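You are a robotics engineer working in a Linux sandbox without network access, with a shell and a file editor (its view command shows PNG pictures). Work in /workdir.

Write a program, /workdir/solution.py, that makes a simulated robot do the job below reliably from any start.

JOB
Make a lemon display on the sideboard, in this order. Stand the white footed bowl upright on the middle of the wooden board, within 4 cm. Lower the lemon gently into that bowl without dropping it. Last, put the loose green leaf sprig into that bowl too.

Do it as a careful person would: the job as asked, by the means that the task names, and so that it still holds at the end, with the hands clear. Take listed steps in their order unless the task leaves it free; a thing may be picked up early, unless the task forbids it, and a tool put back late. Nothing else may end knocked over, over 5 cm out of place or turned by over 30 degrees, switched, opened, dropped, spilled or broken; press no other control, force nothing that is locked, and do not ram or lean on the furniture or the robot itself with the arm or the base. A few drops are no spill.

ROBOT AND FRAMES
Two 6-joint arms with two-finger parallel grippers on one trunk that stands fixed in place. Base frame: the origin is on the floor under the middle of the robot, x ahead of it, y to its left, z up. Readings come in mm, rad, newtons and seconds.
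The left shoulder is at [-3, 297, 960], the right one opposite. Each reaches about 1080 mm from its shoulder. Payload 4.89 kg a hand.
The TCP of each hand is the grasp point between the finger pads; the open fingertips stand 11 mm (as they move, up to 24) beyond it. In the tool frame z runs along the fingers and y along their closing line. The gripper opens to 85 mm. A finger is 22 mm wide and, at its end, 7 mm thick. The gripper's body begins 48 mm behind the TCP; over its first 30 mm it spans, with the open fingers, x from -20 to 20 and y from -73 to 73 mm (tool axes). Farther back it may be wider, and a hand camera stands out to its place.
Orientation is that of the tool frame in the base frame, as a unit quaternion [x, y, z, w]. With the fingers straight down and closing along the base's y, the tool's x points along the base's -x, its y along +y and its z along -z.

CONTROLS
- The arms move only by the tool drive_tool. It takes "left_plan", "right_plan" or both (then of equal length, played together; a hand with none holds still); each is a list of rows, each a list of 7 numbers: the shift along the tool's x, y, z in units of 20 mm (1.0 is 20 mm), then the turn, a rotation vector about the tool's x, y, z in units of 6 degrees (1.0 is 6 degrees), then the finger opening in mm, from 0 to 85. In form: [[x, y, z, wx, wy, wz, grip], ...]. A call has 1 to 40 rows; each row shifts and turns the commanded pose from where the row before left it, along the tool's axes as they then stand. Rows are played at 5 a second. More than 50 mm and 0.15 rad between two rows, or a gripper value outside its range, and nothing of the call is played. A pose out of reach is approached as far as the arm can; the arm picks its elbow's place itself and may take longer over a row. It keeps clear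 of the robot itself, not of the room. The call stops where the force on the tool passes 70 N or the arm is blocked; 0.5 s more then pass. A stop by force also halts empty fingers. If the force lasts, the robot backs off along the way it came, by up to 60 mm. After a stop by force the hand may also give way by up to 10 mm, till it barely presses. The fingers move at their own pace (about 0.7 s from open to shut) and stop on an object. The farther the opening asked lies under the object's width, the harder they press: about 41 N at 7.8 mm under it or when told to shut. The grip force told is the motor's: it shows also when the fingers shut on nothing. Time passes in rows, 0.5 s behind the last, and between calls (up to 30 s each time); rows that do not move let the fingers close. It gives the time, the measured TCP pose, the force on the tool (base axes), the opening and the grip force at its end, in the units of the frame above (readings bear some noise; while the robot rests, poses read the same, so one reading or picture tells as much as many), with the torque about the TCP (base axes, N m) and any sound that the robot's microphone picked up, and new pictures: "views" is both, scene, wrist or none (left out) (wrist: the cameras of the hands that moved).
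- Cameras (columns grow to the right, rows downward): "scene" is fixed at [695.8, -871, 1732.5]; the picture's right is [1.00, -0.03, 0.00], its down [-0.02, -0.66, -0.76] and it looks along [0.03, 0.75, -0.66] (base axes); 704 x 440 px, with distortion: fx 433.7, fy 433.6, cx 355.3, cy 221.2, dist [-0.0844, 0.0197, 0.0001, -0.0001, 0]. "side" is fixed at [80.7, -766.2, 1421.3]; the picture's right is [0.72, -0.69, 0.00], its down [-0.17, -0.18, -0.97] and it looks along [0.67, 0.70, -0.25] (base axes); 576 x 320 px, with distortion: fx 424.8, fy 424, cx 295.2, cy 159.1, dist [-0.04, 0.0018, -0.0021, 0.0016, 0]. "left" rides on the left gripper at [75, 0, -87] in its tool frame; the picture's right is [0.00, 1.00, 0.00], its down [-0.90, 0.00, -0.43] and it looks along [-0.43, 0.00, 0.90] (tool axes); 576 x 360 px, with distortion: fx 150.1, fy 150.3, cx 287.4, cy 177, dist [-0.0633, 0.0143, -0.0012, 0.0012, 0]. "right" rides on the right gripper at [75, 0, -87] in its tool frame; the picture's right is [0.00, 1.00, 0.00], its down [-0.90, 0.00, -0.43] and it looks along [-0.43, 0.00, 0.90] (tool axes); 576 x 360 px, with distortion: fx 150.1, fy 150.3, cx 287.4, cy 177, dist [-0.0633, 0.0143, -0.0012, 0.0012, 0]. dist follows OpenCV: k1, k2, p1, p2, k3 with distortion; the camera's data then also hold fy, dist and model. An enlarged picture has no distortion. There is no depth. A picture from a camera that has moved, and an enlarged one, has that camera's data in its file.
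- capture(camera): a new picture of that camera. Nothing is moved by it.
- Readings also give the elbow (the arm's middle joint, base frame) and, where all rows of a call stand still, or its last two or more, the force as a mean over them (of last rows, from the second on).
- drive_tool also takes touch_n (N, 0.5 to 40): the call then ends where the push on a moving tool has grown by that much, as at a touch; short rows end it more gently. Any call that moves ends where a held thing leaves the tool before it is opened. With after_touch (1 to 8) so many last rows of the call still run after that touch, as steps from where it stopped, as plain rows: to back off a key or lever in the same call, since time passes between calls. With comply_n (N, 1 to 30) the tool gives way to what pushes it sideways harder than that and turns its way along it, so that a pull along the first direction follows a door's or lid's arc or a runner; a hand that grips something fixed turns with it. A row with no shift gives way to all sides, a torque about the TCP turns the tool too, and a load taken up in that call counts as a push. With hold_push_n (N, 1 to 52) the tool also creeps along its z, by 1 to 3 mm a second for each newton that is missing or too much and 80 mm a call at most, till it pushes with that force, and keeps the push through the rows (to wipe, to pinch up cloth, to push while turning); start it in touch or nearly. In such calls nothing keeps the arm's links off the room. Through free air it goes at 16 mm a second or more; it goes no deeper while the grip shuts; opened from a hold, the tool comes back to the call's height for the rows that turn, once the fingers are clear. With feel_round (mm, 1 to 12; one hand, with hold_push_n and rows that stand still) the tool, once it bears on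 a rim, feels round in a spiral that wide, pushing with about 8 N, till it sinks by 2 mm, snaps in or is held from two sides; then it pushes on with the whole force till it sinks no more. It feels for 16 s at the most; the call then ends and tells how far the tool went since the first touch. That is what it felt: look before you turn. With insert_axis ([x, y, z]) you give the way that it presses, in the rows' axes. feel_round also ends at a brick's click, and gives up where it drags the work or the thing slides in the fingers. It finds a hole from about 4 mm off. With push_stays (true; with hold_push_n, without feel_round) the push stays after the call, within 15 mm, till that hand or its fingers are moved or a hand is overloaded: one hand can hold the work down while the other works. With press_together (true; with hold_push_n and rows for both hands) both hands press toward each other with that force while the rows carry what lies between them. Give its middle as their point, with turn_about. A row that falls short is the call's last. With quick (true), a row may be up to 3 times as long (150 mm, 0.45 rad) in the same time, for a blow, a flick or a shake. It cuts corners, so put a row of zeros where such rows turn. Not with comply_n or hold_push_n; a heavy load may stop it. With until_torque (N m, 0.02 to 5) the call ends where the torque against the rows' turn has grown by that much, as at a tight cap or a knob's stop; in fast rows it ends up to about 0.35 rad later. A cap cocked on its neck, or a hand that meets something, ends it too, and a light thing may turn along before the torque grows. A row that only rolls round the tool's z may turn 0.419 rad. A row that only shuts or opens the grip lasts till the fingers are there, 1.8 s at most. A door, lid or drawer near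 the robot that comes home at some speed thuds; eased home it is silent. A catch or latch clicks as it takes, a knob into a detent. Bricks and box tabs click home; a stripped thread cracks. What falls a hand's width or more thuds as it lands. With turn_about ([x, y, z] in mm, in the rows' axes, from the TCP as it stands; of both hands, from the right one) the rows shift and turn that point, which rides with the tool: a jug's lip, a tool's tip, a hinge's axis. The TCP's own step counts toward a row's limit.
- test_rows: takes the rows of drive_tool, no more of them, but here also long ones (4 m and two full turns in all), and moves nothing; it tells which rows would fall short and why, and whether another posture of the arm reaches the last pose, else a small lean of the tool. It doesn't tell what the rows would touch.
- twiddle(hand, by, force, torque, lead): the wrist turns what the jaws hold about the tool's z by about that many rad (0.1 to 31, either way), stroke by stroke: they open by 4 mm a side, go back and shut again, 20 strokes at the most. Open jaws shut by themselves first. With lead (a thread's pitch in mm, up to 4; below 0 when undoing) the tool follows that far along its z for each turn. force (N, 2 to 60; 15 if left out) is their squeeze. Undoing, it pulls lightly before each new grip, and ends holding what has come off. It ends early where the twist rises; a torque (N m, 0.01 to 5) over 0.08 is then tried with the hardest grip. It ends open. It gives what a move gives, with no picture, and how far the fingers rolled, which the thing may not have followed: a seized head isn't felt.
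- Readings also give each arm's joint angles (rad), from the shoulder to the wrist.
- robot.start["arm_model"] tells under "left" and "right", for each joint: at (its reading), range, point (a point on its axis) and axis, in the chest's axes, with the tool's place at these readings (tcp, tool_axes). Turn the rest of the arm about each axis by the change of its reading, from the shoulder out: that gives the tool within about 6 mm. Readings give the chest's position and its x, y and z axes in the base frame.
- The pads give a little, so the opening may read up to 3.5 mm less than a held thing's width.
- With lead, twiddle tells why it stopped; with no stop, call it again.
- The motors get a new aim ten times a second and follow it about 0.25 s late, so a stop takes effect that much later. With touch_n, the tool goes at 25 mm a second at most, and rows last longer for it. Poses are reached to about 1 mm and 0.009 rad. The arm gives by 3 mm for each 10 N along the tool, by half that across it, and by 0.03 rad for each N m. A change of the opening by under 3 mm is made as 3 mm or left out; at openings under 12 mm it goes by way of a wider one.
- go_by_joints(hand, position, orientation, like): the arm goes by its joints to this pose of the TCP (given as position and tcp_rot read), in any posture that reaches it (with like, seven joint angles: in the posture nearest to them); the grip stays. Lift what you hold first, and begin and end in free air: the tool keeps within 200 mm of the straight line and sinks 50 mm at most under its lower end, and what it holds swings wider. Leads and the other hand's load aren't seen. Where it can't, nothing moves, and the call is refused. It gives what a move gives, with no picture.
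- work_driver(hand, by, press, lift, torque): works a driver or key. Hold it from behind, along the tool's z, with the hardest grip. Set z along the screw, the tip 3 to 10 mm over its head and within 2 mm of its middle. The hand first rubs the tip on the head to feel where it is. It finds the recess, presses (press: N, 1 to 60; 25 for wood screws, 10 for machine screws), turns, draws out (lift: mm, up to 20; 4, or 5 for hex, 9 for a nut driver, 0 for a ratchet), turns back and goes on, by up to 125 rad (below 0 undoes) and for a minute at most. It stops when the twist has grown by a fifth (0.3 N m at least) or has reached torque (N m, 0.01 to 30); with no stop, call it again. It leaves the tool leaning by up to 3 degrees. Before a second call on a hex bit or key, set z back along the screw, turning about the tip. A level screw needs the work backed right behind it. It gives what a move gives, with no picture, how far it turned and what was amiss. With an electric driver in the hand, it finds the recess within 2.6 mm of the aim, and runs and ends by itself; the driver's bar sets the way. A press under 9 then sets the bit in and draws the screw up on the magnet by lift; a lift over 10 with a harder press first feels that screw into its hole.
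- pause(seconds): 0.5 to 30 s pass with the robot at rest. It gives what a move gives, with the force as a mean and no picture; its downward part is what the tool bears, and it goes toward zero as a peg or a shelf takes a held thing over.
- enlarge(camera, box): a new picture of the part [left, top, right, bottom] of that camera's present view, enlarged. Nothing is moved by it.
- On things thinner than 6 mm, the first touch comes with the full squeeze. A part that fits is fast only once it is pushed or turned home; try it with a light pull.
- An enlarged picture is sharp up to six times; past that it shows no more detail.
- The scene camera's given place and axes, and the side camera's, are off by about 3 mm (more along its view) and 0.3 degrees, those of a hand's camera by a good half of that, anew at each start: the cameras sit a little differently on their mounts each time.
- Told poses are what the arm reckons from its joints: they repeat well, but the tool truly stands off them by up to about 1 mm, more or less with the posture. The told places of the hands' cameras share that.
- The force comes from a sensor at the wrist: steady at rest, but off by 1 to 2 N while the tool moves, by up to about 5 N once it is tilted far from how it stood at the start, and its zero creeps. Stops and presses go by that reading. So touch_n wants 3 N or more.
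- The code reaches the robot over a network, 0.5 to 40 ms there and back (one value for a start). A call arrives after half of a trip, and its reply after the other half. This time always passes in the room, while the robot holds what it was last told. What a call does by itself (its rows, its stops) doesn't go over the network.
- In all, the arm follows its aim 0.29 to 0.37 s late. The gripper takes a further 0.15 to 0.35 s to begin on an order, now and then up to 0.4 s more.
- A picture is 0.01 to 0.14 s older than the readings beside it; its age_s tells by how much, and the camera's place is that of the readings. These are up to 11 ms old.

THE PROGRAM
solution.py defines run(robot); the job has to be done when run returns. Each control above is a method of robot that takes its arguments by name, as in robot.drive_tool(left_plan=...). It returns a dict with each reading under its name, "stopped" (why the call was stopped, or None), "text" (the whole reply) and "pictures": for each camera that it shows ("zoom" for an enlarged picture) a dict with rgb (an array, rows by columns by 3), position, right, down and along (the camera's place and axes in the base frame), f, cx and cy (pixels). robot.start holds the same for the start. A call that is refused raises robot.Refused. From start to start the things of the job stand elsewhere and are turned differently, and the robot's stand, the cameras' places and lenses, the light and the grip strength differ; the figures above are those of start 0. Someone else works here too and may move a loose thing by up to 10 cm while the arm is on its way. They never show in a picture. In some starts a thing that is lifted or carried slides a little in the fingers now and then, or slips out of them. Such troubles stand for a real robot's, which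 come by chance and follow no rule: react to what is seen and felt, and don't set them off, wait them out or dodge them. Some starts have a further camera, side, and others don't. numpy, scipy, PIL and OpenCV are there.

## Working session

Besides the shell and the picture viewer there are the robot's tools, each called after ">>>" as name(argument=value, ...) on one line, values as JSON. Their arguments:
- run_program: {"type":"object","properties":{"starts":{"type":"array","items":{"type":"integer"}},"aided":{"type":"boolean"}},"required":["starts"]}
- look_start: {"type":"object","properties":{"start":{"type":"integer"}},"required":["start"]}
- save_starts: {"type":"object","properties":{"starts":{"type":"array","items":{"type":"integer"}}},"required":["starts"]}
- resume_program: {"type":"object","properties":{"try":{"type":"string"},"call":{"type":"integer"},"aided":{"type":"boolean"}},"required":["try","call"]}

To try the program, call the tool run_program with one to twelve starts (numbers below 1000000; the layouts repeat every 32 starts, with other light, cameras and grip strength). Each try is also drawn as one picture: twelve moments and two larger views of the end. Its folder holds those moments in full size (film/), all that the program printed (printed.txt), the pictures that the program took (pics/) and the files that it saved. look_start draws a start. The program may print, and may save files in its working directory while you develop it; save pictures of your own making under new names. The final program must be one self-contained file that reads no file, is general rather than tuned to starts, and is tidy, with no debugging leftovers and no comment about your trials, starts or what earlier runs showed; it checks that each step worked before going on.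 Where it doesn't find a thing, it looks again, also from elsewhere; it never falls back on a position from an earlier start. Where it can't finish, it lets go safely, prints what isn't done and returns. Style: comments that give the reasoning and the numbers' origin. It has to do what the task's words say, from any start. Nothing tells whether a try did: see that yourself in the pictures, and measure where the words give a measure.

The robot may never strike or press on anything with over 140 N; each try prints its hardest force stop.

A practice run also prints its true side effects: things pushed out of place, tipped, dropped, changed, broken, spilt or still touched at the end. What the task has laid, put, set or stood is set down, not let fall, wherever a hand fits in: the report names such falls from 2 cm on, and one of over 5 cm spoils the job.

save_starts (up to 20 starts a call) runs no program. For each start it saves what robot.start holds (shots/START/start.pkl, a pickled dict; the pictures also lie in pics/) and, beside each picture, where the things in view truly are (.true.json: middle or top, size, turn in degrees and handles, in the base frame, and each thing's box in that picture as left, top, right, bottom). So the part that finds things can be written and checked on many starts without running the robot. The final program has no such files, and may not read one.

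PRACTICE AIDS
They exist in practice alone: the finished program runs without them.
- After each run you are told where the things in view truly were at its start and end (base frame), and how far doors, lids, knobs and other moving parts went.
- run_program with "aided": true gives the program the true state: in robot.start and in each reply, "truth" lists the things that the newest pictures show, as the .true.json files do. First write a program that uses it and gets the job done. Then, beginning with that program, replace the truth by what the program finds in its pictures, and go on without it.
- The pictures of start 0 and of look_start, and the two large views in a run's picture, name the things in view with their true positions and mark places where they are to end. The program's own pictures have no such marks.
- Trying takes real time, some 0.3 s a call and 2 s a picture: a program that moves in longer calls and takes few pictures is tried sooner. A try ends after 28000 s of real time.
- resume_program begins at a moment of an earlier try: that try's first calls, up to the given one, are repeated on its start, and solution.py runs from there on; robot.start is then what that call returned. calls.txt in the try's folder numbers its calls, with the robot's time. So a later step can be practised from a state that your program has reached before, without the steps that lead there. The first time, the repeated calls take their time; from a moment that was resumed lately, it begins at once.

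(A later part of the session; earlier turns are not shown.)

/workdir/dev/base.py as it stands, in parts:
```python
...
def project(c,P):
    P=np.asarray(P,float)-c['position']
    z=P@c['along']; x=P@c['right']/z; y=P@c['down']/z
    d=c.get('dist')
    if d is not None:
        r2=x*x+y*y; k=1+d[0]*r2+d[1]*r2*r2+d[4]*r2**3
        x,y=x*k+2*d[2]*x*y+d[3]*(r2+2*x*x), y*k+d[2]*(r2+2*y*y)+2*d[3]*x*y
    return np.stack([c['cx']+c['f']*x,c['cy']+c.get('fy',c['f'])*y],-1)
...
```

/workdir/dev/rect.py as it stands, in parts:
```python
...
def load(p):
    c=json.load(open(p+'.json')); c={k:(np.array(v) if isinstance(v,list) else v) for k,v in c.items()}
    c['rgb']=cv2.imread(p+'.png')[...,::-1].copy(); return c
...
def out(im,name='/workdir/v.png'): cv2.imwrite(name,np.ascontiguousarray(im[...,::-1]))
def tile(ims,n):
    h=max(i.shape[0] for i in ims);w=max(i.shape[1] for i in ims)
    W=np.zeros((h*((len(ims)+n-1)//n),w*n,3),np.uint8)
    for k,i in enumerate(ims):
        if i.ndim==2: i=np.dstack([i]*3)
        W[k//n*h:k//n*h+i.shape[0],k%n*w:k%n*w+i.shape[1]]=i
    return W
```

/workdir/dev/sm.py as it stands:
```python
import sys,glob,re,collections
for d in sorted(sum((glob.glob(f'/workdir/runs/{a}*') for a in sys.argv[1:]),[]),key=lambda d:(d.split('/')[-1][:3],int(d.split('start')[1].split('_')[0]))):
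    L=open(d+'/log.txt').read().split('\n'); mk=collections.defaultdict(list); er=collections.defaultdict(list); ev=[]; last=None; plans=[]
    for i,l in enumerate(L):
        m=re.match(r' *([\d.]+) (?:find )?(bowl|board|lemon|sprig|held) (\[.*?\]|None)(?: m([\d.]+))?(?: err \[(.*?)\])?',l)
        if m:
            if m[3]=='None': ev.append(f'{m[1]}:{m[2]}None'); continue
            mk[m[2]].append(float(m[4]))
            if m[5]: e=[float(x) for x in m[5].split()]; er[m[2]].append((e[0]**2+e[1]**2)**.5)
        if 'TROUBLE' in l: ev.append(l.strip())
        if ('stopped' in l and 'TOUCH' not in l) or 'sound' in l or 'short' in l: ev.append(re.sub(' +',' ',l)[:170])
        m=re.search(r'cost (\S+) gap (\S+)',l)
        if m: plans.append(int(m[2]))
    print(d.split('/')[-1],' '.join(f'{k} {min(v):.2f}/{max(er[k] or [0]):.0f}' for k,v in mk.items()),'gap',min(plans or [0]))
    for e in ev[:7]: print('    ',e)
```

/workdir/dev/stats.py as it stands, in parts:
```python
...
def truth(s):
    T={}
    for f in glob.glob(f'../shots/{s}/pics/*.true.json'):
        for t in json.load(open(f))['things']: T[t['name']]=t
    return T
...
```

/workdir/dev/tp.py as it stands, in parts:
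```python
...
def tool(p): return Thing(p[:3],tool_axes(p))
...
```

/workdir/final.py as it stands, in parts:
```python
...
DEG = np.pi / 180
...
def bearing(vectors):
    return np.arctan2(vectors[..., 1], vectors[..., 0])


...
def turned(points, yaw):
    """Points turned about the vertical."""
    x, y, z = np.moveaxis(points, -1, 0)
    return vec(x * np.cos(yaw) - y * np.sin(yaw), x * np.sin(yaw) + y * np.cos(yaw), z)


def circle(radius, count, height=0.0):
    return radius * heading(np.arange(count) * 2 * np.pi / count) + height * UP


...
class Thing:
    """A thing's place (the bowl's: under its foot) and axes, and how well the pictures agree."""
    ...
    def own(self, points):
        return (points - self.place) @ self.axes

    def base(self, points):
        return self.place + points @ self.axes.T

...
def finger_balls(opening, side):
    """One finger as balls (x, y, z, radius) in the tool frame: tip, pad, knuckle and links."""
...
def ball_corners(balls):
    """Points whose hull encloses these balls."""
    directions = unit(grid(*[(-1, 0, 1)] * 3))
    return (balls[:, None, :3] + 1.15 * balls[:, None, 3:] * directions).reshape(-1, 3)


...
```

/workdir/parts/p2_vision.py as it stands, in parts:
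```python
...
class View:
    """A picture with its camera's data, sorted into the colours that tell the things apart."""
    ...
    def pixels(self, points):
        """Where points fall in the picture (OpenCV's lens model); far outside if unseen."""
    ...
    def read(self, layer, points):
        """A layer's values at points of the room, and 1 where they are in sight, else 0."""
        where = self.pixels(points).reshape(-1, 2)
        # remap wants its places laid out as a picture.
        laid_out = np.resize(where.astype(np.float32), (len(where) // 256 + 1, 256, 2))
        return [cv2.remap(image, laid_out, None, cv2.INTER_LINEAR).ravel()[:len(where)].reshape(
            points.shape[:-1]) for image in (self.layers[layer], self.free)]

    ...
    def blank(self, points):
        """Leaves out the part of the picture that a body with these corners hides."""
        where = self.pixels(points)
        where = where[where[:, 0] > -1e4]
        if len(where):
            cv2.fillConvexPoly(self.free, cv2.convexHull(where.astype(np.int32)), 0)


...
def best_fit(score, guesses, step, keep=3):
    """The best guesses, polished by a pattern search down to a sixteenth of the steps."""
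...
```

>>> run_program(starts=[1,2,7,10,11,14,16,19,24,25,28,29], aided=true)

```text
start 1: the program ran to its end; ended at 206 s after 103 calls; force stops 0; side effects: none; picture: runs/013_start1/film.png
truly, at the start (base frame, mm): footed bowl middle [1022.0, -456.0, 1005.0], turned -1.0 degrees; chopping board top [866.0, -125.0, 936.0], turned 91.0 degrees; lemon middle [881.0, 130.0, 942.0], turned 163.0 degrees; leaf sprig middle [721.0, 274.0, 921.0], turned -16.0 degrees
truly, at the end (base frame, mm): footed bowl middle [867.0, -126.0, 1027.0], turned -1.0 degrees; chopping board top [866.0, -125.0, 936.0], turned 91.0 degrees; lemon middle [837.0, -150.0, 1060.0], turned -165.0 degrees; leaf sprig middle [843.0, -99.0, 1068.0], turned -104.0 degrees
truly, parts that move: right sideboard drawer slides from 0 (shut) to 330 (open) mm: 0 at the start, 0 to 0 on the way, 0 at the end; dial turns from 0 (shut) to 355 (open) degrees: 0 at the start, 0 to 0 on the way, 0 at the end; toaster cancel button slides from 0 (shut) to 2 (open) mm: -0 at the start, -0 to -0 on the way, -0 at the end; toaster browning dial turns from 0 (shut) to 250 (open) degrees: 100 at the start, 100 to 100 on the way, 100 at the end; toaster lever slides from 0 (shut) to 76 (open) mm: -0 at the start, -0 to -0 on the way, -0 at the end; left sideboard drawer slides from 0 (shut) to 330 (open) mm: 0 at the start, 0 to 0 on the way, 0 at the end
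Done: the bowl stands 6 mm from the board's middle, with the lemon and the sprig in it.
time 206.0 calls 103

start 2: the program ran to its end; ended at 125 s after 84 calls; force stops 0; side effects: none; picture: runs/013_start2/film.png
truly, at the start (base frame, mm): footed bowl middle [773.0, -351.0, 1005.0], turned -91.0 degrees; chopping board top [885.0, -26.0, 936.0], turned 90.0 degrees; lemon middle [1075.0, 413.0, 943.0], turned -69.0 degrees; leaf sprig middle [802.0, 492.0, 921.0], turned 42.0 degrees
truly, at the end (base frame, mm): footed bowl middle [889.0, -33.0, 1027.0], turned -85.0 degrees; chopping board top [885.0, -26.0, 936.0], turned 90.0 degrees; lemon middle [1075.0, 413.0, 943.0], turned -69.0 degrees; leaf sprig middle [802.0, 492.0, 921.0], turned 42.0 degrees
truly, parts that move: right sideboard drawer slides from 0 (shut) to 330 (open) mm: 0 at the start, 0 to 0 on the way, 0 at the end; dial turns from 0 (shut) to 355 (open) degrees: 0 at the start, 0 to 0 on the way, 0 at the end
Looking again, as there is no room to take the lemon.
Looking again, as there is no room to take the lemon.
Looking again, as there is no room to take the lemon.
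Looking again, as there is no room to take the lemon.
Looking again, as there is no room to take the lemon.
Looking again, as there is no room to take the lemon.
Looking again, as there is no room to take the lemon.
Not done: the lemon is not in the bowl; the leaf sprig is not in the bowl.
time 67.9 calls 84

start 7: the program ran to its end; ended at 293 s after 136 calls; force stops 0; side effects: none; picture: runs/013_start7/film.png
truly, at the start (base frame, mm): footed bowl middle [819.0, -306.0, 1005.0], turned 173.0 degrees; chopping board top [693.0, 37.0, 936.0], turned -171.0 degrees; lemon middle [945.0, 287.0, 943.0], turned 31.0 degrees; leaf sprig middle [698.0, 359.0, 921.0], turned -61.0 degrees
truly, at the end (base frame, mm): footed bowl middle [693.0, 39.0, 1027.0], turned 175.0 degrees; chopping board top [693.0, 37.0, 936.0], turned -171.0 degrees; lemon middle [687.0, 80.0, 1060.0], turned 42.0 degrees; leaf sprig middle [686.0, 10.0, 1039.0], turned -11.0 degrees
truly, parts that move: right sideboard drawer slides from 0 (shut) to 330 (open) mm: 0 at the start, 0 to 0 on the way, 0 at the end; dial turns from 0 (shut) to 355 (open) degrees: 0 at the start, 0 to 0 on the way, 0 at the end; toaster browning dial turns from 0 (shut) to 250 (open) degrees: 99.8 at the start, 99.8 to 99.8 on the way, 99.8 at the end; toaster lever slides from 0 (shut) to 76 (open) mm: -0 at the start, -0 to -0 on the way, -0 at the end; left sideboard drawer slides from 0 (shut) to 330 (open) mm: 0 at the start, 0 to 0 on the way, 0 at the end; toaster cancel button slides from 0 (shut) to 2 (open) mm: -0 at the start, -0 to -0 on the way, -0 at the end
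Looking again, as the sprig met something before it was down in the bowl.
Done: the bowl stands 7 mm from the board's middle, with the lemon and the sprig in it.
time 292.1 calls 136

start 10: the program ran to its end; ended at 439 s after 205 calls; force stops 0; side effects: none; picture: runs/013_start10/film.png
truly, at the start (base frame, mm): footed bowl middle [721.0, -408.0, 1005.0], turned 163.0 degrees; chopping board top [736.0, -51.0, 936.0], turned -83.0 degrees; lemon middle [757.0, 216.0, 942.0], turned 90.0 degrees; leaf sprig middle [887.0, 326.0, 921.0], turned 1.0 degrees
truly, at the end (base frame, mm): footed bowl middle [739.0, -48.0, 1027.0], turned 164.0 degrees; lemon middle [738.0, -85.0, 1059.0], turned -13.0 degrees; leaf sprig middle [738.0, -21.0, 1055.0], turned 58.0 degrees
truly, parts that move: right sideboard drawer slides from 0 (shut) to 330 (open) mm: 0 at the start, 0 to 0 on the way, 0 at the end; toaster cancel button slides from 0 (shut) to 2 (open) mm: -0 at the start, -0 to -0 on the way, -0 at the end; toaster browning dial turns from 0 (shut) to 250 (open) degrees: 100 at the start, 100 to 100 on the way, 100 at the end; dial turns from 0 (shut) to 355 (open) degrees: 0 at the start, 0 to 0 on the way, 0 at the end; toaster lever slides from 0 (shut) to 76 (open) mm: -0 at the start, -0 to -0 on the way, -0 at the end; left sideboard drawer slides from 0 (shut) to 330 (open) mm: 0 at the start, 0 to 0 on the way, 0 at the end
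Looking again, as the sprig met something before it was down in the bowl.
Looking again, as the sprig met something before it was down in the bowl.
Looking again, as the sprig is not in the fingers.
Done: the bowl stands 9 mm from the board's middle, with the lemon and the sprig in it.
time 438.8 calls 205

start 11: the program ran to its end; ended at 411 s after 193 calls; force stops 0; side effects: sprig is still touched; picture: runs/013_start11/film.png
truly, at the start (base frame, mm): footed bowl middle [841.0, -465.0, 1005.0], turned -92.0 degrees; chopping board top [818.0, -172.0, 936.0], turned -172.0 degrees; lemon middle [1047.0, 132.0, 943.0], turned -10.0 degrees; leaf sprig middle [736.0, 268.0, 921.0], turned 8.0 degrees
truly, at the end (base frame, mm): footed bowl middle [819.0, -158.0, 1027.0], turned -92.0 degrees; lemon middle [770.0, -155.0, 1060.0], turned -19.0 degrees; leaf sprig middle [739.0, 259.0, 1012.0], turned 9.0 degrees; toaster cancel button middle [970.0, 355.0, 952.0], slid to -0.0 (shut 0.0, open 2.0); toaster browning dial middle [1030.0, 352.0, 952.0], turned to 100.0 degrees (shut 0.0, open 250.0); toaster lever middle [1000.0, 461.0, 1040.0], slid to -0.0 (shut 0.0, open 76.0); left sideboard drawer middle [847.0, 350.0, 733.0], slid to 0.0 (shut 0.0, open 330.0); toaster middle [1000.0, 492.0, 1009.0], turned 0.0 degrees; dial middle [1102.0, 99.0, 962.0], turned to 0.0 degrees (shut 0.0, open 355.0); kitchen timer middle [1102.0, 99.0, 931.0], turned 0.0 degrees; toaster cord middle [1162.0, 292.0, 944.0]; toaster plug middle [1197.0, 240.0, 1080.0], turned -90.0 degrees
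truly, parts that move: right sideboard drawer slides from 0 (shut) to 330 (open) mm: 0 at the start, 0 to 0 on the way, 0 at the end; dial turns from 0 (shut) to 355 (open) degrees: 0 at the start, 0 to 0 on the way, 0 at the end; toaster browning dial turns from 0 (shut) to 250 (open) degrees: 100 at the start, 100 to 100 on the way, 100 at the end; toaster cancel button slides from 0 (shut) to 2 (open) mm: -0 at the start, -0 to -0 on the way, -0 at the end; toaster lever slides from 0 (shut) to 76 (open) mm: -0 at the start, -0 to -0 on the way, -0 at the end; left sideboard drawer slides from 0 (shut) to 330 (open) mm: 0 at the start, 0 to 0 on the way, 0 at the end
Looking again, as there is no way to lower the sprig into the bowl.
Looking again, as there is no way to lower the sprig into the bowl.
Looking again, as there is no way to lower the sprig into the bowl.
Looking again, as there is no way to lower the sprig into the bowl.
Looking again, as there is no way to lower the sprig into the bowl.
Looking again, as there is no way to lower the sprig into the bowl.
Not done: the leaf sprig is not in the bowl.
time 410.6 calls 193

start 14: the program ran to its end; ended at 210 s after 111 calls; force stops 0; side effects: none; picture: runs/013_start14/film.png
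truly, at the start (base frame, mm): footed bowl middle [788.0, -346.0, 1005.0], turned -173.0 degrees; chopping board top [749.0, 10.0, 936.0], turned 78.0 degrees; lemon middle [848.0, 418.0, 943.0], turned -24.0 degrees; leaf sprig middle [655.0, 480.0, 921.0], turned -92.0 degrees
truly, at the end (base frame, mm): footed bowl middle [753.0, 3.0, 1027.0], turned -170.0 degrees; chopping board top [749.0, 10.0, 936.0], turned 77.0 degrees; lemon middle [775.0, 2.0, 1060.0], turned -24.0 degrees; leaf sprig middle [714.0, 9.0, 1062.0], turned -106.0 degrees
truly, parts that move: right sideboard drawer slides from 0 (shut) to 330 (open) mm: 0 at the start, 0 to 0 on the way, 0 at the end; dial turns from 0 (shut) to 355 (open) degrees: 0 at the start, 0 to 0 on the way, 0 at the end; toaster lever slides from 0 (shut) to 76 (open) mm: -0 at the start, -0 to -0 on the way, -0 at the end; toaster browning dial turns from 0 (shut) to 250 (open) degrees: 100 at the start, 100 to 100 on the way, 100 at the end; left sideboard drawer slides from 0 (shut) to 330 (open) mm: 0 at the start, 0 to 0 on the way, 0 at the end; toaster cancel button slides from 0 (shut) to 2 (open) mm: -0 at the start, -0 to -0 on the way, -0 at the end
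Looking again, as there is no room to take the lemon.
Done: the bowl stands 10 mm from the board's middle, with the lemon and the sprig in it.
time 209.2 calls 111

start 16: the program ran to its end; ended at 212 s after 107 calls; force stops 0; side effects: lemon broken; picture: runs/013_start16/film.png
truly, at the start (base frame, mm): footed bowl middle [741.0, -229.0, 1005.0], turned 176.0 degrees; chopping board top [743.0, 157.0, 936.0], turned 178.0 degrees; lemon middle [752.0, 318.0, 942.0], turned 124.0 degrees; leaf sprig middle [690.0, 636.0, 921.0], turned 176.0 degrees
truly, at the end (base frame, mm): footed bowl middle [737.0, 154.0, 1027.0], turned -177.0 degrees; lemon middle [741.0, 108.0, 1059.0], turned 119.0 degrees; leaf sprig middle [739.0, 172.0, 1042.0], turned 39.0 degrees
truly, parts that move: right sideboard drawer slides from 0 (shut) to 330 (open) mm: 0 at the start, 0 to 0 on the way, 0 at the end; dial turns from 0 (shut) to 355 (open) degrees: 0 at the start, 0 to 0 on the way, 0 at the end; toaster browning dial turns from 0 (shut) to 250 (open) degrees: 100 at the start, 100 to 100 on the way, 100 at the end; toaster lever slides from 0 (shut) to 76 (open) mm: -0 at the start, -0 to -0 on the way, -0 at the end; left sideboard drawer slides from 0 (shut) to 330 (open) mm: 0 at the start, 0 to 0 on the way, 0 at the end; toaster cancel button slides from 0 (shut) to 2 (open) mm: -0 at the start, -0 to -0 on the way, -0 at the end
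Done: the bowl stands 11 mm from the board's middle, with the lemon and the sprig in it.
time 211.7 calls 107

start 19: the program ran to its end; ended at 340 s after 166 calls; force stops 0; side effects: lemon broken; picture: runs/013_start19/film.png
truly, at the start (base frame, mm): footed bowl middle [769.0, -368.0, 1005.0], turned 103.0 degrees; chopping board top [707.0, -13.0, 936.0], turned 88.0 degrees; lemon middle [838.0, 585.0, 943.0], turned -23.0 degrees; leaf sprig middle [668.0, 426.0, 921.0], turned 37.0 degrees
truly, at the end (base frame, mm): footed bowl middle [703.0, -12.0, 1027.0], turned 101.0 degrees; chopping board top [707.0, -13.0, 936.0], turned 88.0 degrees; lemon middle [737.0, -13.0, 1059.0], turned -21.0 degrees; leaf sprig middle [672.0, -5.0, 1043.0], turned -123.0 degrees
truly, parts that move: right sideboard drawer slides from 0 (shut) to 330 (open) mm: 0 at the start, 0 to 0 on the way, 0 at the end; toaster lever slides from 0 (shut) to 76 (open) mm: -0 at the start, -0 to -0 on the way, -0 at the end; toaster cancel button slides from 0 (shut) to 2 (open) mm: -0 at the start, -0 to -0 on the way, -0 at the end; toaster browning dial turns from 0 (shut) to 250 (open) degrees: 100 at the start, 100 to 100 on the way, 100 at the end; left sideboard drawer slides from 0 (shut) to 330 (open) mm: 0 at the start, 0 to 0 on the way, 0 at the end; dial turns from 0 (shut) to 355 (open) degrees: 0 at the start, 0 to 0 on the way, 0 at the end
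Looking again, as the sprig met something before it was down in the bowl.
Looking again, as the sprig met something before it was down in the bowl.
Done: the bowl stands 8 mm from the board's middle, with the lemon and the sprig in it.
time 339.4 calls 166

start 24: the program ran to its end; ended at 203 s after 106 calls; force stops 0; side effects: none; picture: runs/013_start24/film.png
truly, at the start (base frame, mm): footed bowl middle [834.0, -294.0, 1005.0], turned -94.0 degrees; chopping board top [746.0, 100.0, 936.0], turned 73.0 degrees; lemon middle [879.0, 417.0, 942.0], turned -90.0 degrees; leaf sprig middle [680.0, 426.0, 921.0], turned -81.0 degrees
truly, at the end (base frame, mm): footed bowl middle [746.0, 91.0, 1027.0], turned -92.0 degrees; chopping board top [746.0, 100.0, 936.0], turned 73.0 degrees; lemon middle [759.0, 130.0, 1059.0], turned -108.0 degrees; leaf sprig middle [719.0, 78.0, 1039.0], turned -58.0 degrees
truly, parts that move: right sideboard drawer slides from 0 (shut) to 330 (open) mm: 0 at the start, 0 to 0 on the way, 0 at the end; dial turns from 0 (shut) to 355 (open) degrees: 0 at the start, 0 to 0 on the way, 0 at the end; toaster browning dial turns from 0 (shut) to 250 (open) degrees: 100 at the start, 100 to 100 on the way, 100 at the end; toaster lever slides from 0 (shut) to 76 (open) mm: -0 at the start, -0 to -0 on the way, -0 at the end; left sideboard drawer slides from 0 (shut) to 330 (open) mm: 0 at the start, 0 to 0 on the way, 0 at the end; toaster cancel button slides from 0 (shut) to 2 (open) mm: -0 at the start, -0 to -0 on the way, -0 at the end
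Done: the bowl stands 10 mm from the board's middle, with the lemon and the sprig in it.
time 202.3 calls 106

start 25: the program ran to its end; ended at 174 s after 87 calls; force stops 0; side effects: none; picture: runs/013_start25/film.png
truly, at the start (base frame, mm): footed bowl middle [957.0, -331.0, 1005.0], turned 118.0 degrees; chopping board top [787.0, 47.0, 936.0], turned -25.0 degrees; lemon middle [875.0, 438.0, 943.0], turned 62.0 degrees; leaf sprig middle [660.0, 544.0, 921.0], turned 111.0 degrees
truly, at the end (base frame, mm): footed bowl middle [791.0, 41.0, 1027.0], turned 114.0 degrees; chopping board top [787.0, 47.0, 936.0], turned -25.0 degrees; lemon middle [875.0, 438.0, 943.0], turned 62.0 degrees; leaf sprig middle [660.0, 544.0, 921.0], turned 111.0 degrees; toaster cancel button middle [920.0, 455.0, 952.0], slid to -0.0 (shut 0.0, open 2.0); toaster browning dial middle [980.0, 452.0, 952.0], turned to 100.0 degrees (shut 0.0, open 250.0); toaster lever middle [950.0, 561.0, 1040.0], slid to -0.0 (shut 0.0, open 76.0); toaster middle [950.0, 592.0, 1009.0], turned 0.0 degrees; toaster cord middle [1112.0, 392.0, 944.0]; dial middle [1050.0, 200.0, 962.0], turned to 0.0 degrees (shut 0.0, open 355.0); kitchen timer middle [1050.0, 200.0, 931.0], turned 0.0 degrees; toaster plug middle [1147.0, 340.0, 1080.0], turned -90.0 degrees; left sideboard drawer middle [797.0, 450.0, 733.0], slid to 0.0 (shut 0.0, open 330.0); wooden board middle [787.0, 47.0, 925.0], turned -25.0 degrees; glass storage jar middle [1090.0, 40.0, 996.0], turned 0.0 degrees; lid middle [1090.0, 40.0, 1081.0], turned 0.0 degrees
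truly, parts that move: right sideboard drawer slides from 0 (shut) to 330 (open) mm: 0 at the start, 0 to 0 on the way, 0 at the end; dial turns from 0 (shut) to 355 (open) degrees: 0 at the start, 0 to 0 on the way, 0 at the end; toaster browning dial turns from 0 (shut) to 250 (open) degrees: 100 at the start, 100 to 100 on the way, 100 at the end; toaster lever slides from 0 (shut) to 76 (open) mm: -0 at the start, -0 to -0 on the way, -0 at the end; left sideboard drawer slides from 0 (shut) to 330 (open) mm: 0 at the start, 0 to 0 on the way, 0 at the end; toaster cancel button slides from 0 (shut) to 2 (open) mm: -0 at the start, -0 to -0 on the way, -0 at the end
Looking again, as there is no room to take the lemon.
Looking again, as there is no room to take the lemon.
Looking again, as there is no room to take the lemon.
Looking again, as there is no room to take the lemon.
Looking again, as there is no room to take the lemon.
Looking again, as there is no room to take the lemon.
Looking again, as there is no room to take the lemon.
Not done: the lemon is not in the bowl; the leaf sprig is not in the bowl.
time 174.3 calls 87

start 28: the program ran to its end; ended at 131 s after 80 calls; force stops 0; side effects: none; picture: runs/013_start28/film.png
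truly, at the start (base frame, mm): footed bowl middle [1036.0, -259.0, 1005.0], turned -36.0 degrees; chopping board top [763.0, 119.0, 936.0], turned 91.0 degrees; lemon middle [1014.0, 413.0, 942.0], turned 13.0 degrees; leaf sprig middle [798.0, 488.0, 921.0], turned 21.0 degrees
truly, at the end (base frame, mm): footed bowl middle [757.0, 117.0, 1027.0], turned -39.0 degrees; chopping board top [763.0, 119.0, 936.0], turned 91.0 degrees; lemon middle [1014.0, 413.0, 942.0], turned 13.0 degrees; leaf sprig middle [798.0, 488.0, 921.0], turned 21.0 degrees
truly, parts that move: right sideboard drawer slides from 0 (shut) to 330 (open) mm: 0 at the start, 0 to 0 on the way, 0 at the end
Looking again, as there is no room to take the lemon.
Looking again, as there is no room to take the lemon.
Looking again, as there is no room to take the lemon.
Looking again, as there is no room to take the lemon.
Looking again, as there is no room to take the lemon.
Looking again, as there is no room to take the lemon.
Looking again, as there is no room to take the lemon.
Not done: the lemon is not in the bowl; the leaf sprig is not in the bowl.
time 70.6 calls 80

start 29: the program ran to its end; ended at 206 s after 107 calls; force stops 0; side effects: lemon broken; picture: runs/013_start29/film.png
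truly, at the start (base frame, mm): footed bowl middle [945.0, -277.0, 1005.0], turned 115.0 degrees; chopping board top [764.0, 185.0, 936.0], turned -143.0 degrees; lemon middle [750.0, 523.0, 943.0], turned 178.0 degrees; leaf sprig middle [669.0, 526.0, 921.0], turned 69.0 degrees
truly, at the end (base frame, mm): footed bowl middle [763.0, 185.0, 1027.0], turned 120.0 degrees; chopping board top [764.0, 185.0, 936.0], turned -143.0 degrees; lemon middle [755.0, 226.0, 1061.0], turned 131.0 degrees; leaf sprig middle [742.0, 160.0, 1041.0], turned -29.0 degrees
truly, parts that move: right sideboard drawer slides from 0 (shut) to 330 (open) mm: 0 at the start, 0 to 0 on the way, 0 at the end; dial turns from 0 (shut) to 355 (open) degrees: 0 at the start, 0 to 0 on the way, 0 at the end; toaster lever slides from 0 (shut) to 76 (open) mm: -0 at the start, -0 to -0 on the way, -0 at the end; toaster browning dial turns from 0 (shut) to 250 (open) degrees: 100 at the start, 100 to 100 on the way, 100 at the end; left sideboard drawer slides from 0 (shut) to 330 (open) mm: 0 at the start, 0 to 0 on the way, 0 at the end; toaster cancel button slides from 0 (shut) to 2 (open) mm: -0 at the start, -0 to -0 on the way, -0 at the end
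Done: the bowl stands 4 mm from the board's middle, with the lemon and the sprig in it.
time 206.0 calls 107
```

```bash
cd /workdir && python3 dev/sm.py 013 | grep -v "no room\|no way" | cut -c1-200; for s in 1 7 10 11 14 16 19 24 29; do echo -n "$s: "; grep -E "#[0-9]+ [lr] 1 " runs/013_start$s/log.txt | awk '{ if ($(NF)>5) printf "%s/%s ", $(NF-1), $NF}'; echo; done
```

```text
013_start1 bowl 0.45/12 board 0.74/6 sprig 0.63/3 lemon 0.50/5 held 0.47/10 gap 0
013_start2 bowl 0.43/5 board 0.62/8 sprig 0.57/2 lemon 0.48/3 held 0.41/5 gap 40
     24.2:bowlNone
013_start7 bowl 0.38/9 board 0.64/2 sprig 0.66/1 lemon 0.55/5 held 0.57/4 gap 6
     186.9 TROUBLE the sprig met something before it was down in the bowl
013_start10 bowl 0.39/7 board 0.64/10 sprig 0.57/4 lemon 0.58/3 held 0.52/3 gap 3
     182.7 TROUBLE the sprig met something before it was down in the bowl
     270.9 TROUBLE the sprig met something before it was down in the bowl
     345.1 TROUBLE the sprig is not in the fingers
013_start11 bowl 0.60/6 board 0.62/3 sprig 0.62/4 lemon 0.55/6 held 0.35/14 gap 2
     25.6:bowlNone
     34.9:heldNone
     42.7:heldNone
013_start14 bowl 0.36/9 board 0.49/12 sprig 0.62/4 lemon 0.63/9 held 0.38/9 gap 3
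013_start16 bowl 0.37/6 board 0.65/4 lemon 0.61/3 sprig 0.66/4 held 0.50/8 gap 10
013_start19 bowl 0.42/7 board 0.59/3 sprig 0.64/3 lemon 0.58/4 held 0.51/6 gap 6
     165.3 TROUBLE the sprig met something before it was down in the bowl
     239.8 TROUBLE the sprig met something before it was down in the bowl
013_start24 bowl 0.55/6 board 0.64/4 sprig 0.69/1 lemon 0.64/4 held 0.55/9 gap 10
013_start25 bowl 0.49/7 board 0.56/8 lemon 0.50/6 sprig 0.66/5 held 0.62/7 gap 0
013_start28 bowl 0.42/8 board 0.57/7 sprig 0.64/3 lemon 0.59/4 held 0.36/6 gap 29
013_start29 bowl 0.44/9 board 0.58/5 sprig 0.66/2 lemon 0.62/2 held 0.49/5 gap 10
1: 7.3/35.8 56.7/31.2 34.3/35.1 
7: 4.9/30.3 58.9/27.7 34.0/31.8 34.0/31.8 
10: 7.6/22.4 55.9/21.8 23.5/23.0 23.2/22.7 23.2/23.1 32.4/22.6 
11: 5.1/41.1 62.1/38.0 34.6/42.3 33.9/42.6 34.9/41.4 34.9/43.3 34.9/42.9 34.9/41.9 
14: 7.6/34.8 54.8/31.6 34.8/34.6 
16: 6.8/42.7 53.0/36.5 34.0/42.5 
19: 7.2/43.7 53.6/43.2 34.8/42.4 34.8/43.8 34.8/41.9 
24: 7.8/32.8 55.1/29.0 34.4/32.8 
29: 4.8/40.7 51.2/35.4 32.8/43.4 
```

```bash
cd /workdir && for s in 7 19 10; do echo == $s; grep -B7 -m1 "TROUBLE" runs/013_start$s/log.txt | cut -c1-130; done; grep -B9 -A3 "not in the fingers" runs/013_start10/log.txt | cut -c1-200
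```

```text
== 7
171.3 plan [ 682.   -3. 1068.] [  0.  -6. -40.] open 48 cost 24 gap 13 t0.3
175.8   #81 l 11  [ 726.  222. 1132.] F [-0.  0. -0.] w 34.0 31.5  
177.9   #82 l 7  [ 707.  163. 1191.] F [-0.  1.  0.] w 34.0 31.5  
180.9   #83 l 12  [ 682.   -2. 1173.] F [-1.  1.  1.] w 34.0 31.8  
180.9 find bowl [689.  41. 936.] m0.39 err [-4.  2.  0.] tilt 0.0/0 t0.2
182.6   #87 l 2  [ 683.    2. 1173.] F [ 0. -0.  0.] w 34.0 31.4  
186.9   #88 l 21 3 [ 684.    1. 1095.] F [-1. -0.  0.] w 34.0 32.0 stopped in row 19 (left hand): TOUCH 
186.9 TROUBLE the sprig met something before it was down in the bowl
== 19
149.8 plan [ 641.   14. 1073.] [-13.  -6. 143.] open 49 cost 31 gap 9 t0.4
154.1   #78 l 12  [ 669.  306. 1106.] F [-0.  0. -0.] w 34.8 43.0  
156.7   #79 l 10  [ 678.  180. 1170.] F [ 0.  0. -1.] w 34.8 42.5  
159.7   #80 l 12  [ 641.   14. 1178.] F [-1. -0. -0.] w 34.8 42.5  
159.7 find bowl [698. -17. 936.] m0.49 err [-5. -5.  0.] tilt 0.0/0 t0.3
161.3   #84 l 2  [ 640.   11. 1178.] F [-1.  1. -0.] w 34.8 43.0  
165.3   #85 l 21 3 [ 641.   12. 1106.] F [-1. -0.  0.] w 34.8 42.7 stopped in row 17 (left hand): TOUCH 
165.3 TROUBLE the sprig met something before it was down in the bowl
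== 10
167.3 plan [ 698.    5. 1081.] [ -1.  -1. 119.] open 37 cost 37 gap 14 t0.3
171.9   #85 l 11  [ 725.  269. 1079.] F [ 0. -0. -1.] w 23.2 22.4  
175.2   #86 l 13  [ 714.  121. 1173.] F [-0.  0. -0.] w 23.2 23.1  
177.6   #87 l 9  [ 698.    5. 1170.] F [-0.  0. -1.] w 23.2 22.9  
177.6 find bowl [734. -48. 936.] m0.46 err [-5. -0.  0.] tilt 0.0/0 t0.3
179.2   #91 l 2  [ 700.    8. 1170.] F [-0. -0. -1.] w 23.2 22.6  
182.7   #92 l 17 3 [ 699.    8. 1110.] F [-0. -0. -1.] w 23.2 23.0 stopped in row 15 (left hand): TOUCH 
182.7 TROUBLE the sprig met something before it was down in the bowl
333.4   #153 l 3  [ 841.  340. 1032.] F [-1. -0. -1.] w 44.8 0.1  
333.4 find sprig [898. 345. 923.] m0.76 err [1. 3. 2.] t0.4
333.4 plan [842. 351. 942.] [ -5.   6. 131.] open 45 cost 15 gap 9 t0.0
335.2   #155 l 3  [ 850.  341. 1031.] F [-0.  0. -1.] w 44.8 0.1  
339.6   #156 l 19 4 [841. 351. 942.] F [-0. -0. -1.] w 44.8 0.0  
339.6 find sprig [897. 345. 923.] m0.72 err [0. 3. 2.] t0.4
341.2   #158 weigh -0.92 -2.68
343.1   #159 l 1  [842. 351. 944.] F [-2. -0.  4.] w 23.2 23.1  
345.1   #160 l 7  [ 850.  342. 1029.] F [-0.  0. -1.] w 4.1 19.5  
345.1 TROUBLE the sprig is not in the fingers
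346.6   #161 l 1  [ 850.  342. 1029.] F [-0.  0. -1.] w 44.8 0.2  
347.6   #162 l 2 8 [ 850.  342. 1032.] F [-0.  0. -1.] w 44.8 0.0  
347.6 plan [ 668.  -13. 1243.] [  7. -11. 136.] open 85 cost 8 gap 98 t0.1
```

```bash
cd /workdir/dev && cat > /tmp/l.py <<'E'
import sys; sys.path.insert(0,'/workdir/dev')
from tv import *
import rect as R
ims=[]
for s,ns in ((7,(84,)),(19,(81,)),(10,(88,))):
    A=pickle.load(open(f'../runs/013_start{s}/all.pkl','rb'))
    fs=sorted(glob.glob(f'../runs/013_start{s}/pics/*_left.png'))
    k=0
    for i,(c,r) in enumerate(A,1):
        if 'left_position' in r: tool=Thing(np.array(r['left_position']),Rotation.from_quat(r['left_tcp_rot']).as_matrix())
        if ns[0]-9<i<ns[0]+6 and c=='capture':
            t={t['name']:t for t in r['truth']}
            if 'leaf sprig' in t: q=t['leaf sprig']; print(s,i,tool.own(np.array(q['centre'])),q['centre'],q['yaw'],q['tilt'],q['foot_top_z'],t.get('lemon',{}).get('centre'),t.get('footed bowl',{}).get('centre'))
    print(open(f'../runs/013_start{s}/calls.txt').read().split('\n')[ns[0]+20:ns[0]+21], len(fs))
E
python3 /tmp/l.py; grep -n "capture" ../runs/013_start7/calls.txt | sed -n '22,30p' | cut -c1-80;  ls ../runs/013_start7/pics | grep png | sed -n '45,60p' | tr '\n' ' '
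```

```text
import 0.5
7 77 [36. -0. 18.] [698.0, 359.0, 921.0] -61.0 5 [905.0, 937.0] [687.0, 77.0, 1060.0] [693.0, 39.0, 1027.0]
7 84 [36. -1. 18.] [654.0, 18.0, 1153.0] -46.0 7 [1134.0, 1172.0] [687.0, 77.0, 1060.0] [693.0, 39.0, 1027.0]
7 85 [36. -1. 18.] [654.0, 18.0, 1153.0] -46.0 7 [1134.0, 1172.0] [687.0, 77.0, 1060.0] [693.0, 39.0, 1027.0]
['105 229.0 s enlarge'] 21
19 74 [35. -1. 19.] [668.0, 426.0, 921.0] 37.0 6 [904.0, 939.0] [737.0, -11.0, 1059.0] [703.0, -12.0, 1027.0]
19 81 [35. -1. 18.] [665.0, -8.0, 1156.0] 137.0 11 [1133.0, 1179.0] [737.0, -11.0, 1059.0] [703.0, -12.0, 1027.0]
19 82 [35. -1. 19.] [665.0, -8.0, 1155.0] 137.0 11 [1132.0, 1178.0] [737.0, -11.0, 1059.0] [703.0, -12.0, 1027.0]
['102 202.2 s capture'] 26
10 81 [ 47. -36.  21.] [887.0, 326.0, 921.0] 1.0 5 [905.0, 937.0] [738.0, -85.0, 1059.0] [739.0, -48.0, 1027.0]
10 88 [ 40. -45.  20.] [756.0, -9.0, 1150.0] 12.0 7 [1130.0, 1170.0] [738.0, -85.0, 1059.0] [739.0, -48.0, 1027.0]
10 89 [ 40. -45.  20.] [756.0, -9.0, 1150.0] 12.0 7 [1130.0, 1170.0] [738.0, -85.0, 1059.0] [739.0, -48.0, 1027.0]
['109 223.7 s enlarge'] 31
85:85 181.1 s capture
98:98 219.8 s capture
101:101 228.6 s capture
104:104 228.9 s capture
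108:108 241.4 s capture
111:111 247.8 s capture
118:118 263.2 s capture
119:119 263.3 s capture
128:128 285.7 s capture
124_left.png 125_zoom.png 126_zoom.png 127_right.png 128_zoom.png 129_zoom.png 132_left.png 135_left.png 143_left.png 144_right.png 145_zoom.png 154_left.png 155_zoom.png 158_left.png 159_zoom.png 160_zoom.png 
```

```bash
cd /workdir/dev && cat > /tmp/l.py <<'E'
import sys; sys.path.insert(0,'/workdir/dev')
from tv import *
import rect as R
ims=[]
for s in (2,28,25,14):
    d=f'../runs/013_start{s}'
    c=R.load(d+'/pics/005_zoom'); L=np.array(truth(s)['lemon']['centre']); u,v=R.project(c,L).astype(int)
    im=np.pad(c['rgb'],((100,100),(100,100),(0,0)))[v+100-45:v+100+75,u+100-60:u+100+80][::-1,::-1]
    ims.append(cv2.resize(im,None,fx=2.2,fy=2.2,interpolation=cv2.INTER_CUBIC))
    for f in sorted(glob.glob(d+'/room*.pkl'))[:3]:
        fr,T=pickle.load(open(f,'rb')); print(s,fr,T['toaster'][0][:2],round(bearing(T['toaster'][1][:,0])/DEG),T['lemon'][0][:2] if 'lemon' in T else '',T['lemon'][1][:,0]*100 if 'lemon' in T else '')
R.out(R.tile(ims,4))
E
python3 /tmp/l.py
```

```text
import 0.43
2 652.0 [992. 582.] 1 [1073.  411.] [ 74.   8. -67.]
2 652.0 [992. 582.] 2 [1074.  412.] [ 64.  -3. -77.]
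2 652.0 [993. 581.] 3 [1074.  412.] [ 66.  -1. -75.]
28 648.0 [986. 581.] 7 [1010.  412.] [ 53.  35. -77.]
28 648.0 [986. 582.] 8 [1010.  412.] [-89.  28.  37.]
28 648.0 [986. 581.] 8 [1010.  412.] [-90.  31.  31.]
25 602.0 [945. 574.] 0 [876. 433.] [ 97.  23. -11.]
25 602.0 [943. 575.] 0 [875. 433.] [ 91.  23. -33.]
25 602.0 [944. 575.] -1 [876. 434.] [ 90.  29. -31.]
14 602.0 [941. 524.] 0 [847. 415.] [ 72.  57. -40.]
14 602.0 [938. 520.] -3 [847. 414.] [ 69.  60. -40.]
14 602.0 [940. 525.] 0 [847. 414.] [ 69.  60. -40.]
```

View /workdir/v.png

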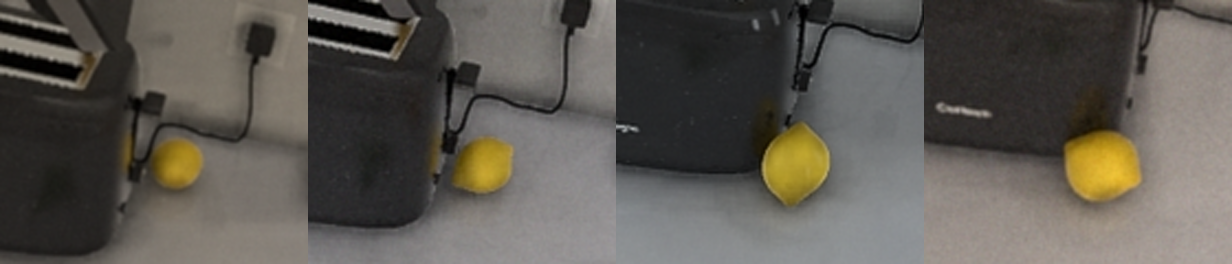

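```bash
cd /workdir/dev && cat > lv.py <<'E'
from tv import *
import rect as R, json, os
def runviews(d,first=0,count=4):
    """views of a run, pictures first..first+count after the start's"""
    fs=[f for f in sorted(glob.glob(d+'/pics/*.png')) if '/000_' not in f][first:first+count]; V=[]
    for f in fs:
        c=R.load(f[:-4]); z='zoom' in f; v=View(c,wide.cast if z else None); v.rgb=c['rgb']; v.name=f
        if not z: wide=v
        A=np.array([v.axes[0]*0]*3); y=v.axes[0]; x=-.9025*v.axes[1]-.4307*v.axes[2]; zz=np.cross(x,y); T=np.stack([x,y,zz],1)
        tool=Thing(v.eye-T@[75,0,-87],T)
        for sd in(1,-1): v.blank(tool.base(ball_corners(finger_balls(85,sd))))
        V.append(v)
    return V
E
cat > /tmp/l.py <<'E'
import sys; sys.path.insert(0,'/workdir/dev')
from lv import *
from scipy.optimize import minimize
D=[(runviews(f'../runs/{r}_start{s}'),p) for r,s,p in (('013',25,(950,592)),('013',11,(1000,492)),('013',2,(1000,592)),('012',0,(1000,542)),('013',28,(1000,592)))]
def pts(q):
    o=[]
    for hx,hy,r,z in ((q[0],q[1],q[2],q[3]),(q[4],q[5],q[2],q[6]),(q[7],q[8],q[9],190)):
        c=circle(r,16,z); o.append(c+np.sign(np.round(c,3))*[hx-r,hy-r,0])
    return np.concatenate(o)
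def mark(V,P):
    t=0
    for v in V[:2]:
        w=v.pixels(P); w=w[w[:,0]>-1e4]; m=np.zeros(v.free.shape,np.uint8); cv2.fillConvexPoly(m,cv2.convexHull((w*16).astype(np.int32)),1,shift=4)
        t+=np.sum(((v.layers['dark']-v.layers['pale'])*v.free)[m>0])
    return t
q=np.array([77,130,25,5,77,130,160,60,115,25.])
f=lambda q:-sum(mark(V,pts(q)+[*p,914]) for V,p in D)
for st in (4,2,1):
    for it in range(4):
        for i in range(len(q)):
            e=np.eye(len(q))[i]*st; q=min((q,q+e,q-e),key=f)
print(q)
ims=[]
for V,p in D[:4]:
    v=V[1]; im=v.rgb.copy(); w=v.pixels(pts(q)+[*p,914]); cv2.polylines(im,[cv2.convexHull(w.astype(np.int32))],1,(255,0,0)); c=w.mean(0).astype(int)
    ims.append(np.pad(im,((100,100),(150,150),(0,0)))[c[1]:c[1]+200,c[0]+10:c[0]+290][::-1,::-1])
R.out(R.tile(ims,4))
for V,p in D:
    fit,m=best_fit(lambda F:np.array([mark(V,turned(pts(q),x[2])+[x[0],x[1],914]) for x in F]),np.array([[p[0]-8,p[1]-12,.1]]),(6,6,.06)); print(fit[:2]-p,fit[2]/DEG)
E
python3 /tmp/l.py
```

```text
import 0.48
[ 82. 135.  52.  -3.  59. 146. 135.  66. 114.  34.]
[-1. -6.] 0.5729577951308237
[-2. -3.] -1.5756339366097634
[0. 2.] -0.07161972439135236
[ 2. -0.] -1.1459155902616458
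[-2.  0.] 1.8621128341751758
```

View /workdir/v.png

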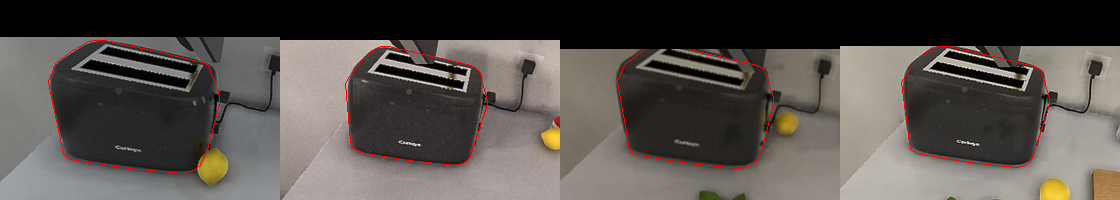

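```bash
cd /workdir/dev && python3 - <<'E'
s=open('/tmp/l.py').read()
a=s.index("def pts(q)"); b=s.index("def mark(")
s=s[:a]+'''def pts(q):
    o=[]
    for ins,z in ((0,3),(0,q[3]-q[4]),(.3*q[4],q[3]-.3*q[4]),(q[4],q[3])):
        c=circle(max(q[2]-ins,1),16,z); o.append(c+np.sign(np.round(c,3))*[q[0]-q[2],q[1]-q[2],0]+[q[5],q[6],0])
    return np.concatenate(o)
'''+s[b:]
s=s.replace("q=np.array([77,130,25,5,77,130,160,60,115,25.])","q=np.array([77,130,30,190,20,0,0.])").replace("((v.layers['dark']-v.layers['pale'])*v.free)","((v.layers['dark']+(v.layers['yellow']+1)/2)*v.free)")
s=s.replace("[c[1]:c[1]+200,c[0]+10:c[0]+290]","[c[1]+10:c[1]+180,c[0]+10:c[0]+290]")
open('/tmp/l.py','w').write(s)
E
python3 /tmp/l.py
```

```text
import 0.46
[ 82. 131.  44. 192.  26.  -2.  -6.]
[ 1. -6.] -0.28647889756541106
[-2.  0.] 1.217535314653
[2. 2.] 0.358098621956765
[2. 2.] 0.14323944878270634
[-2.  3.] -0.28647889756541106
```

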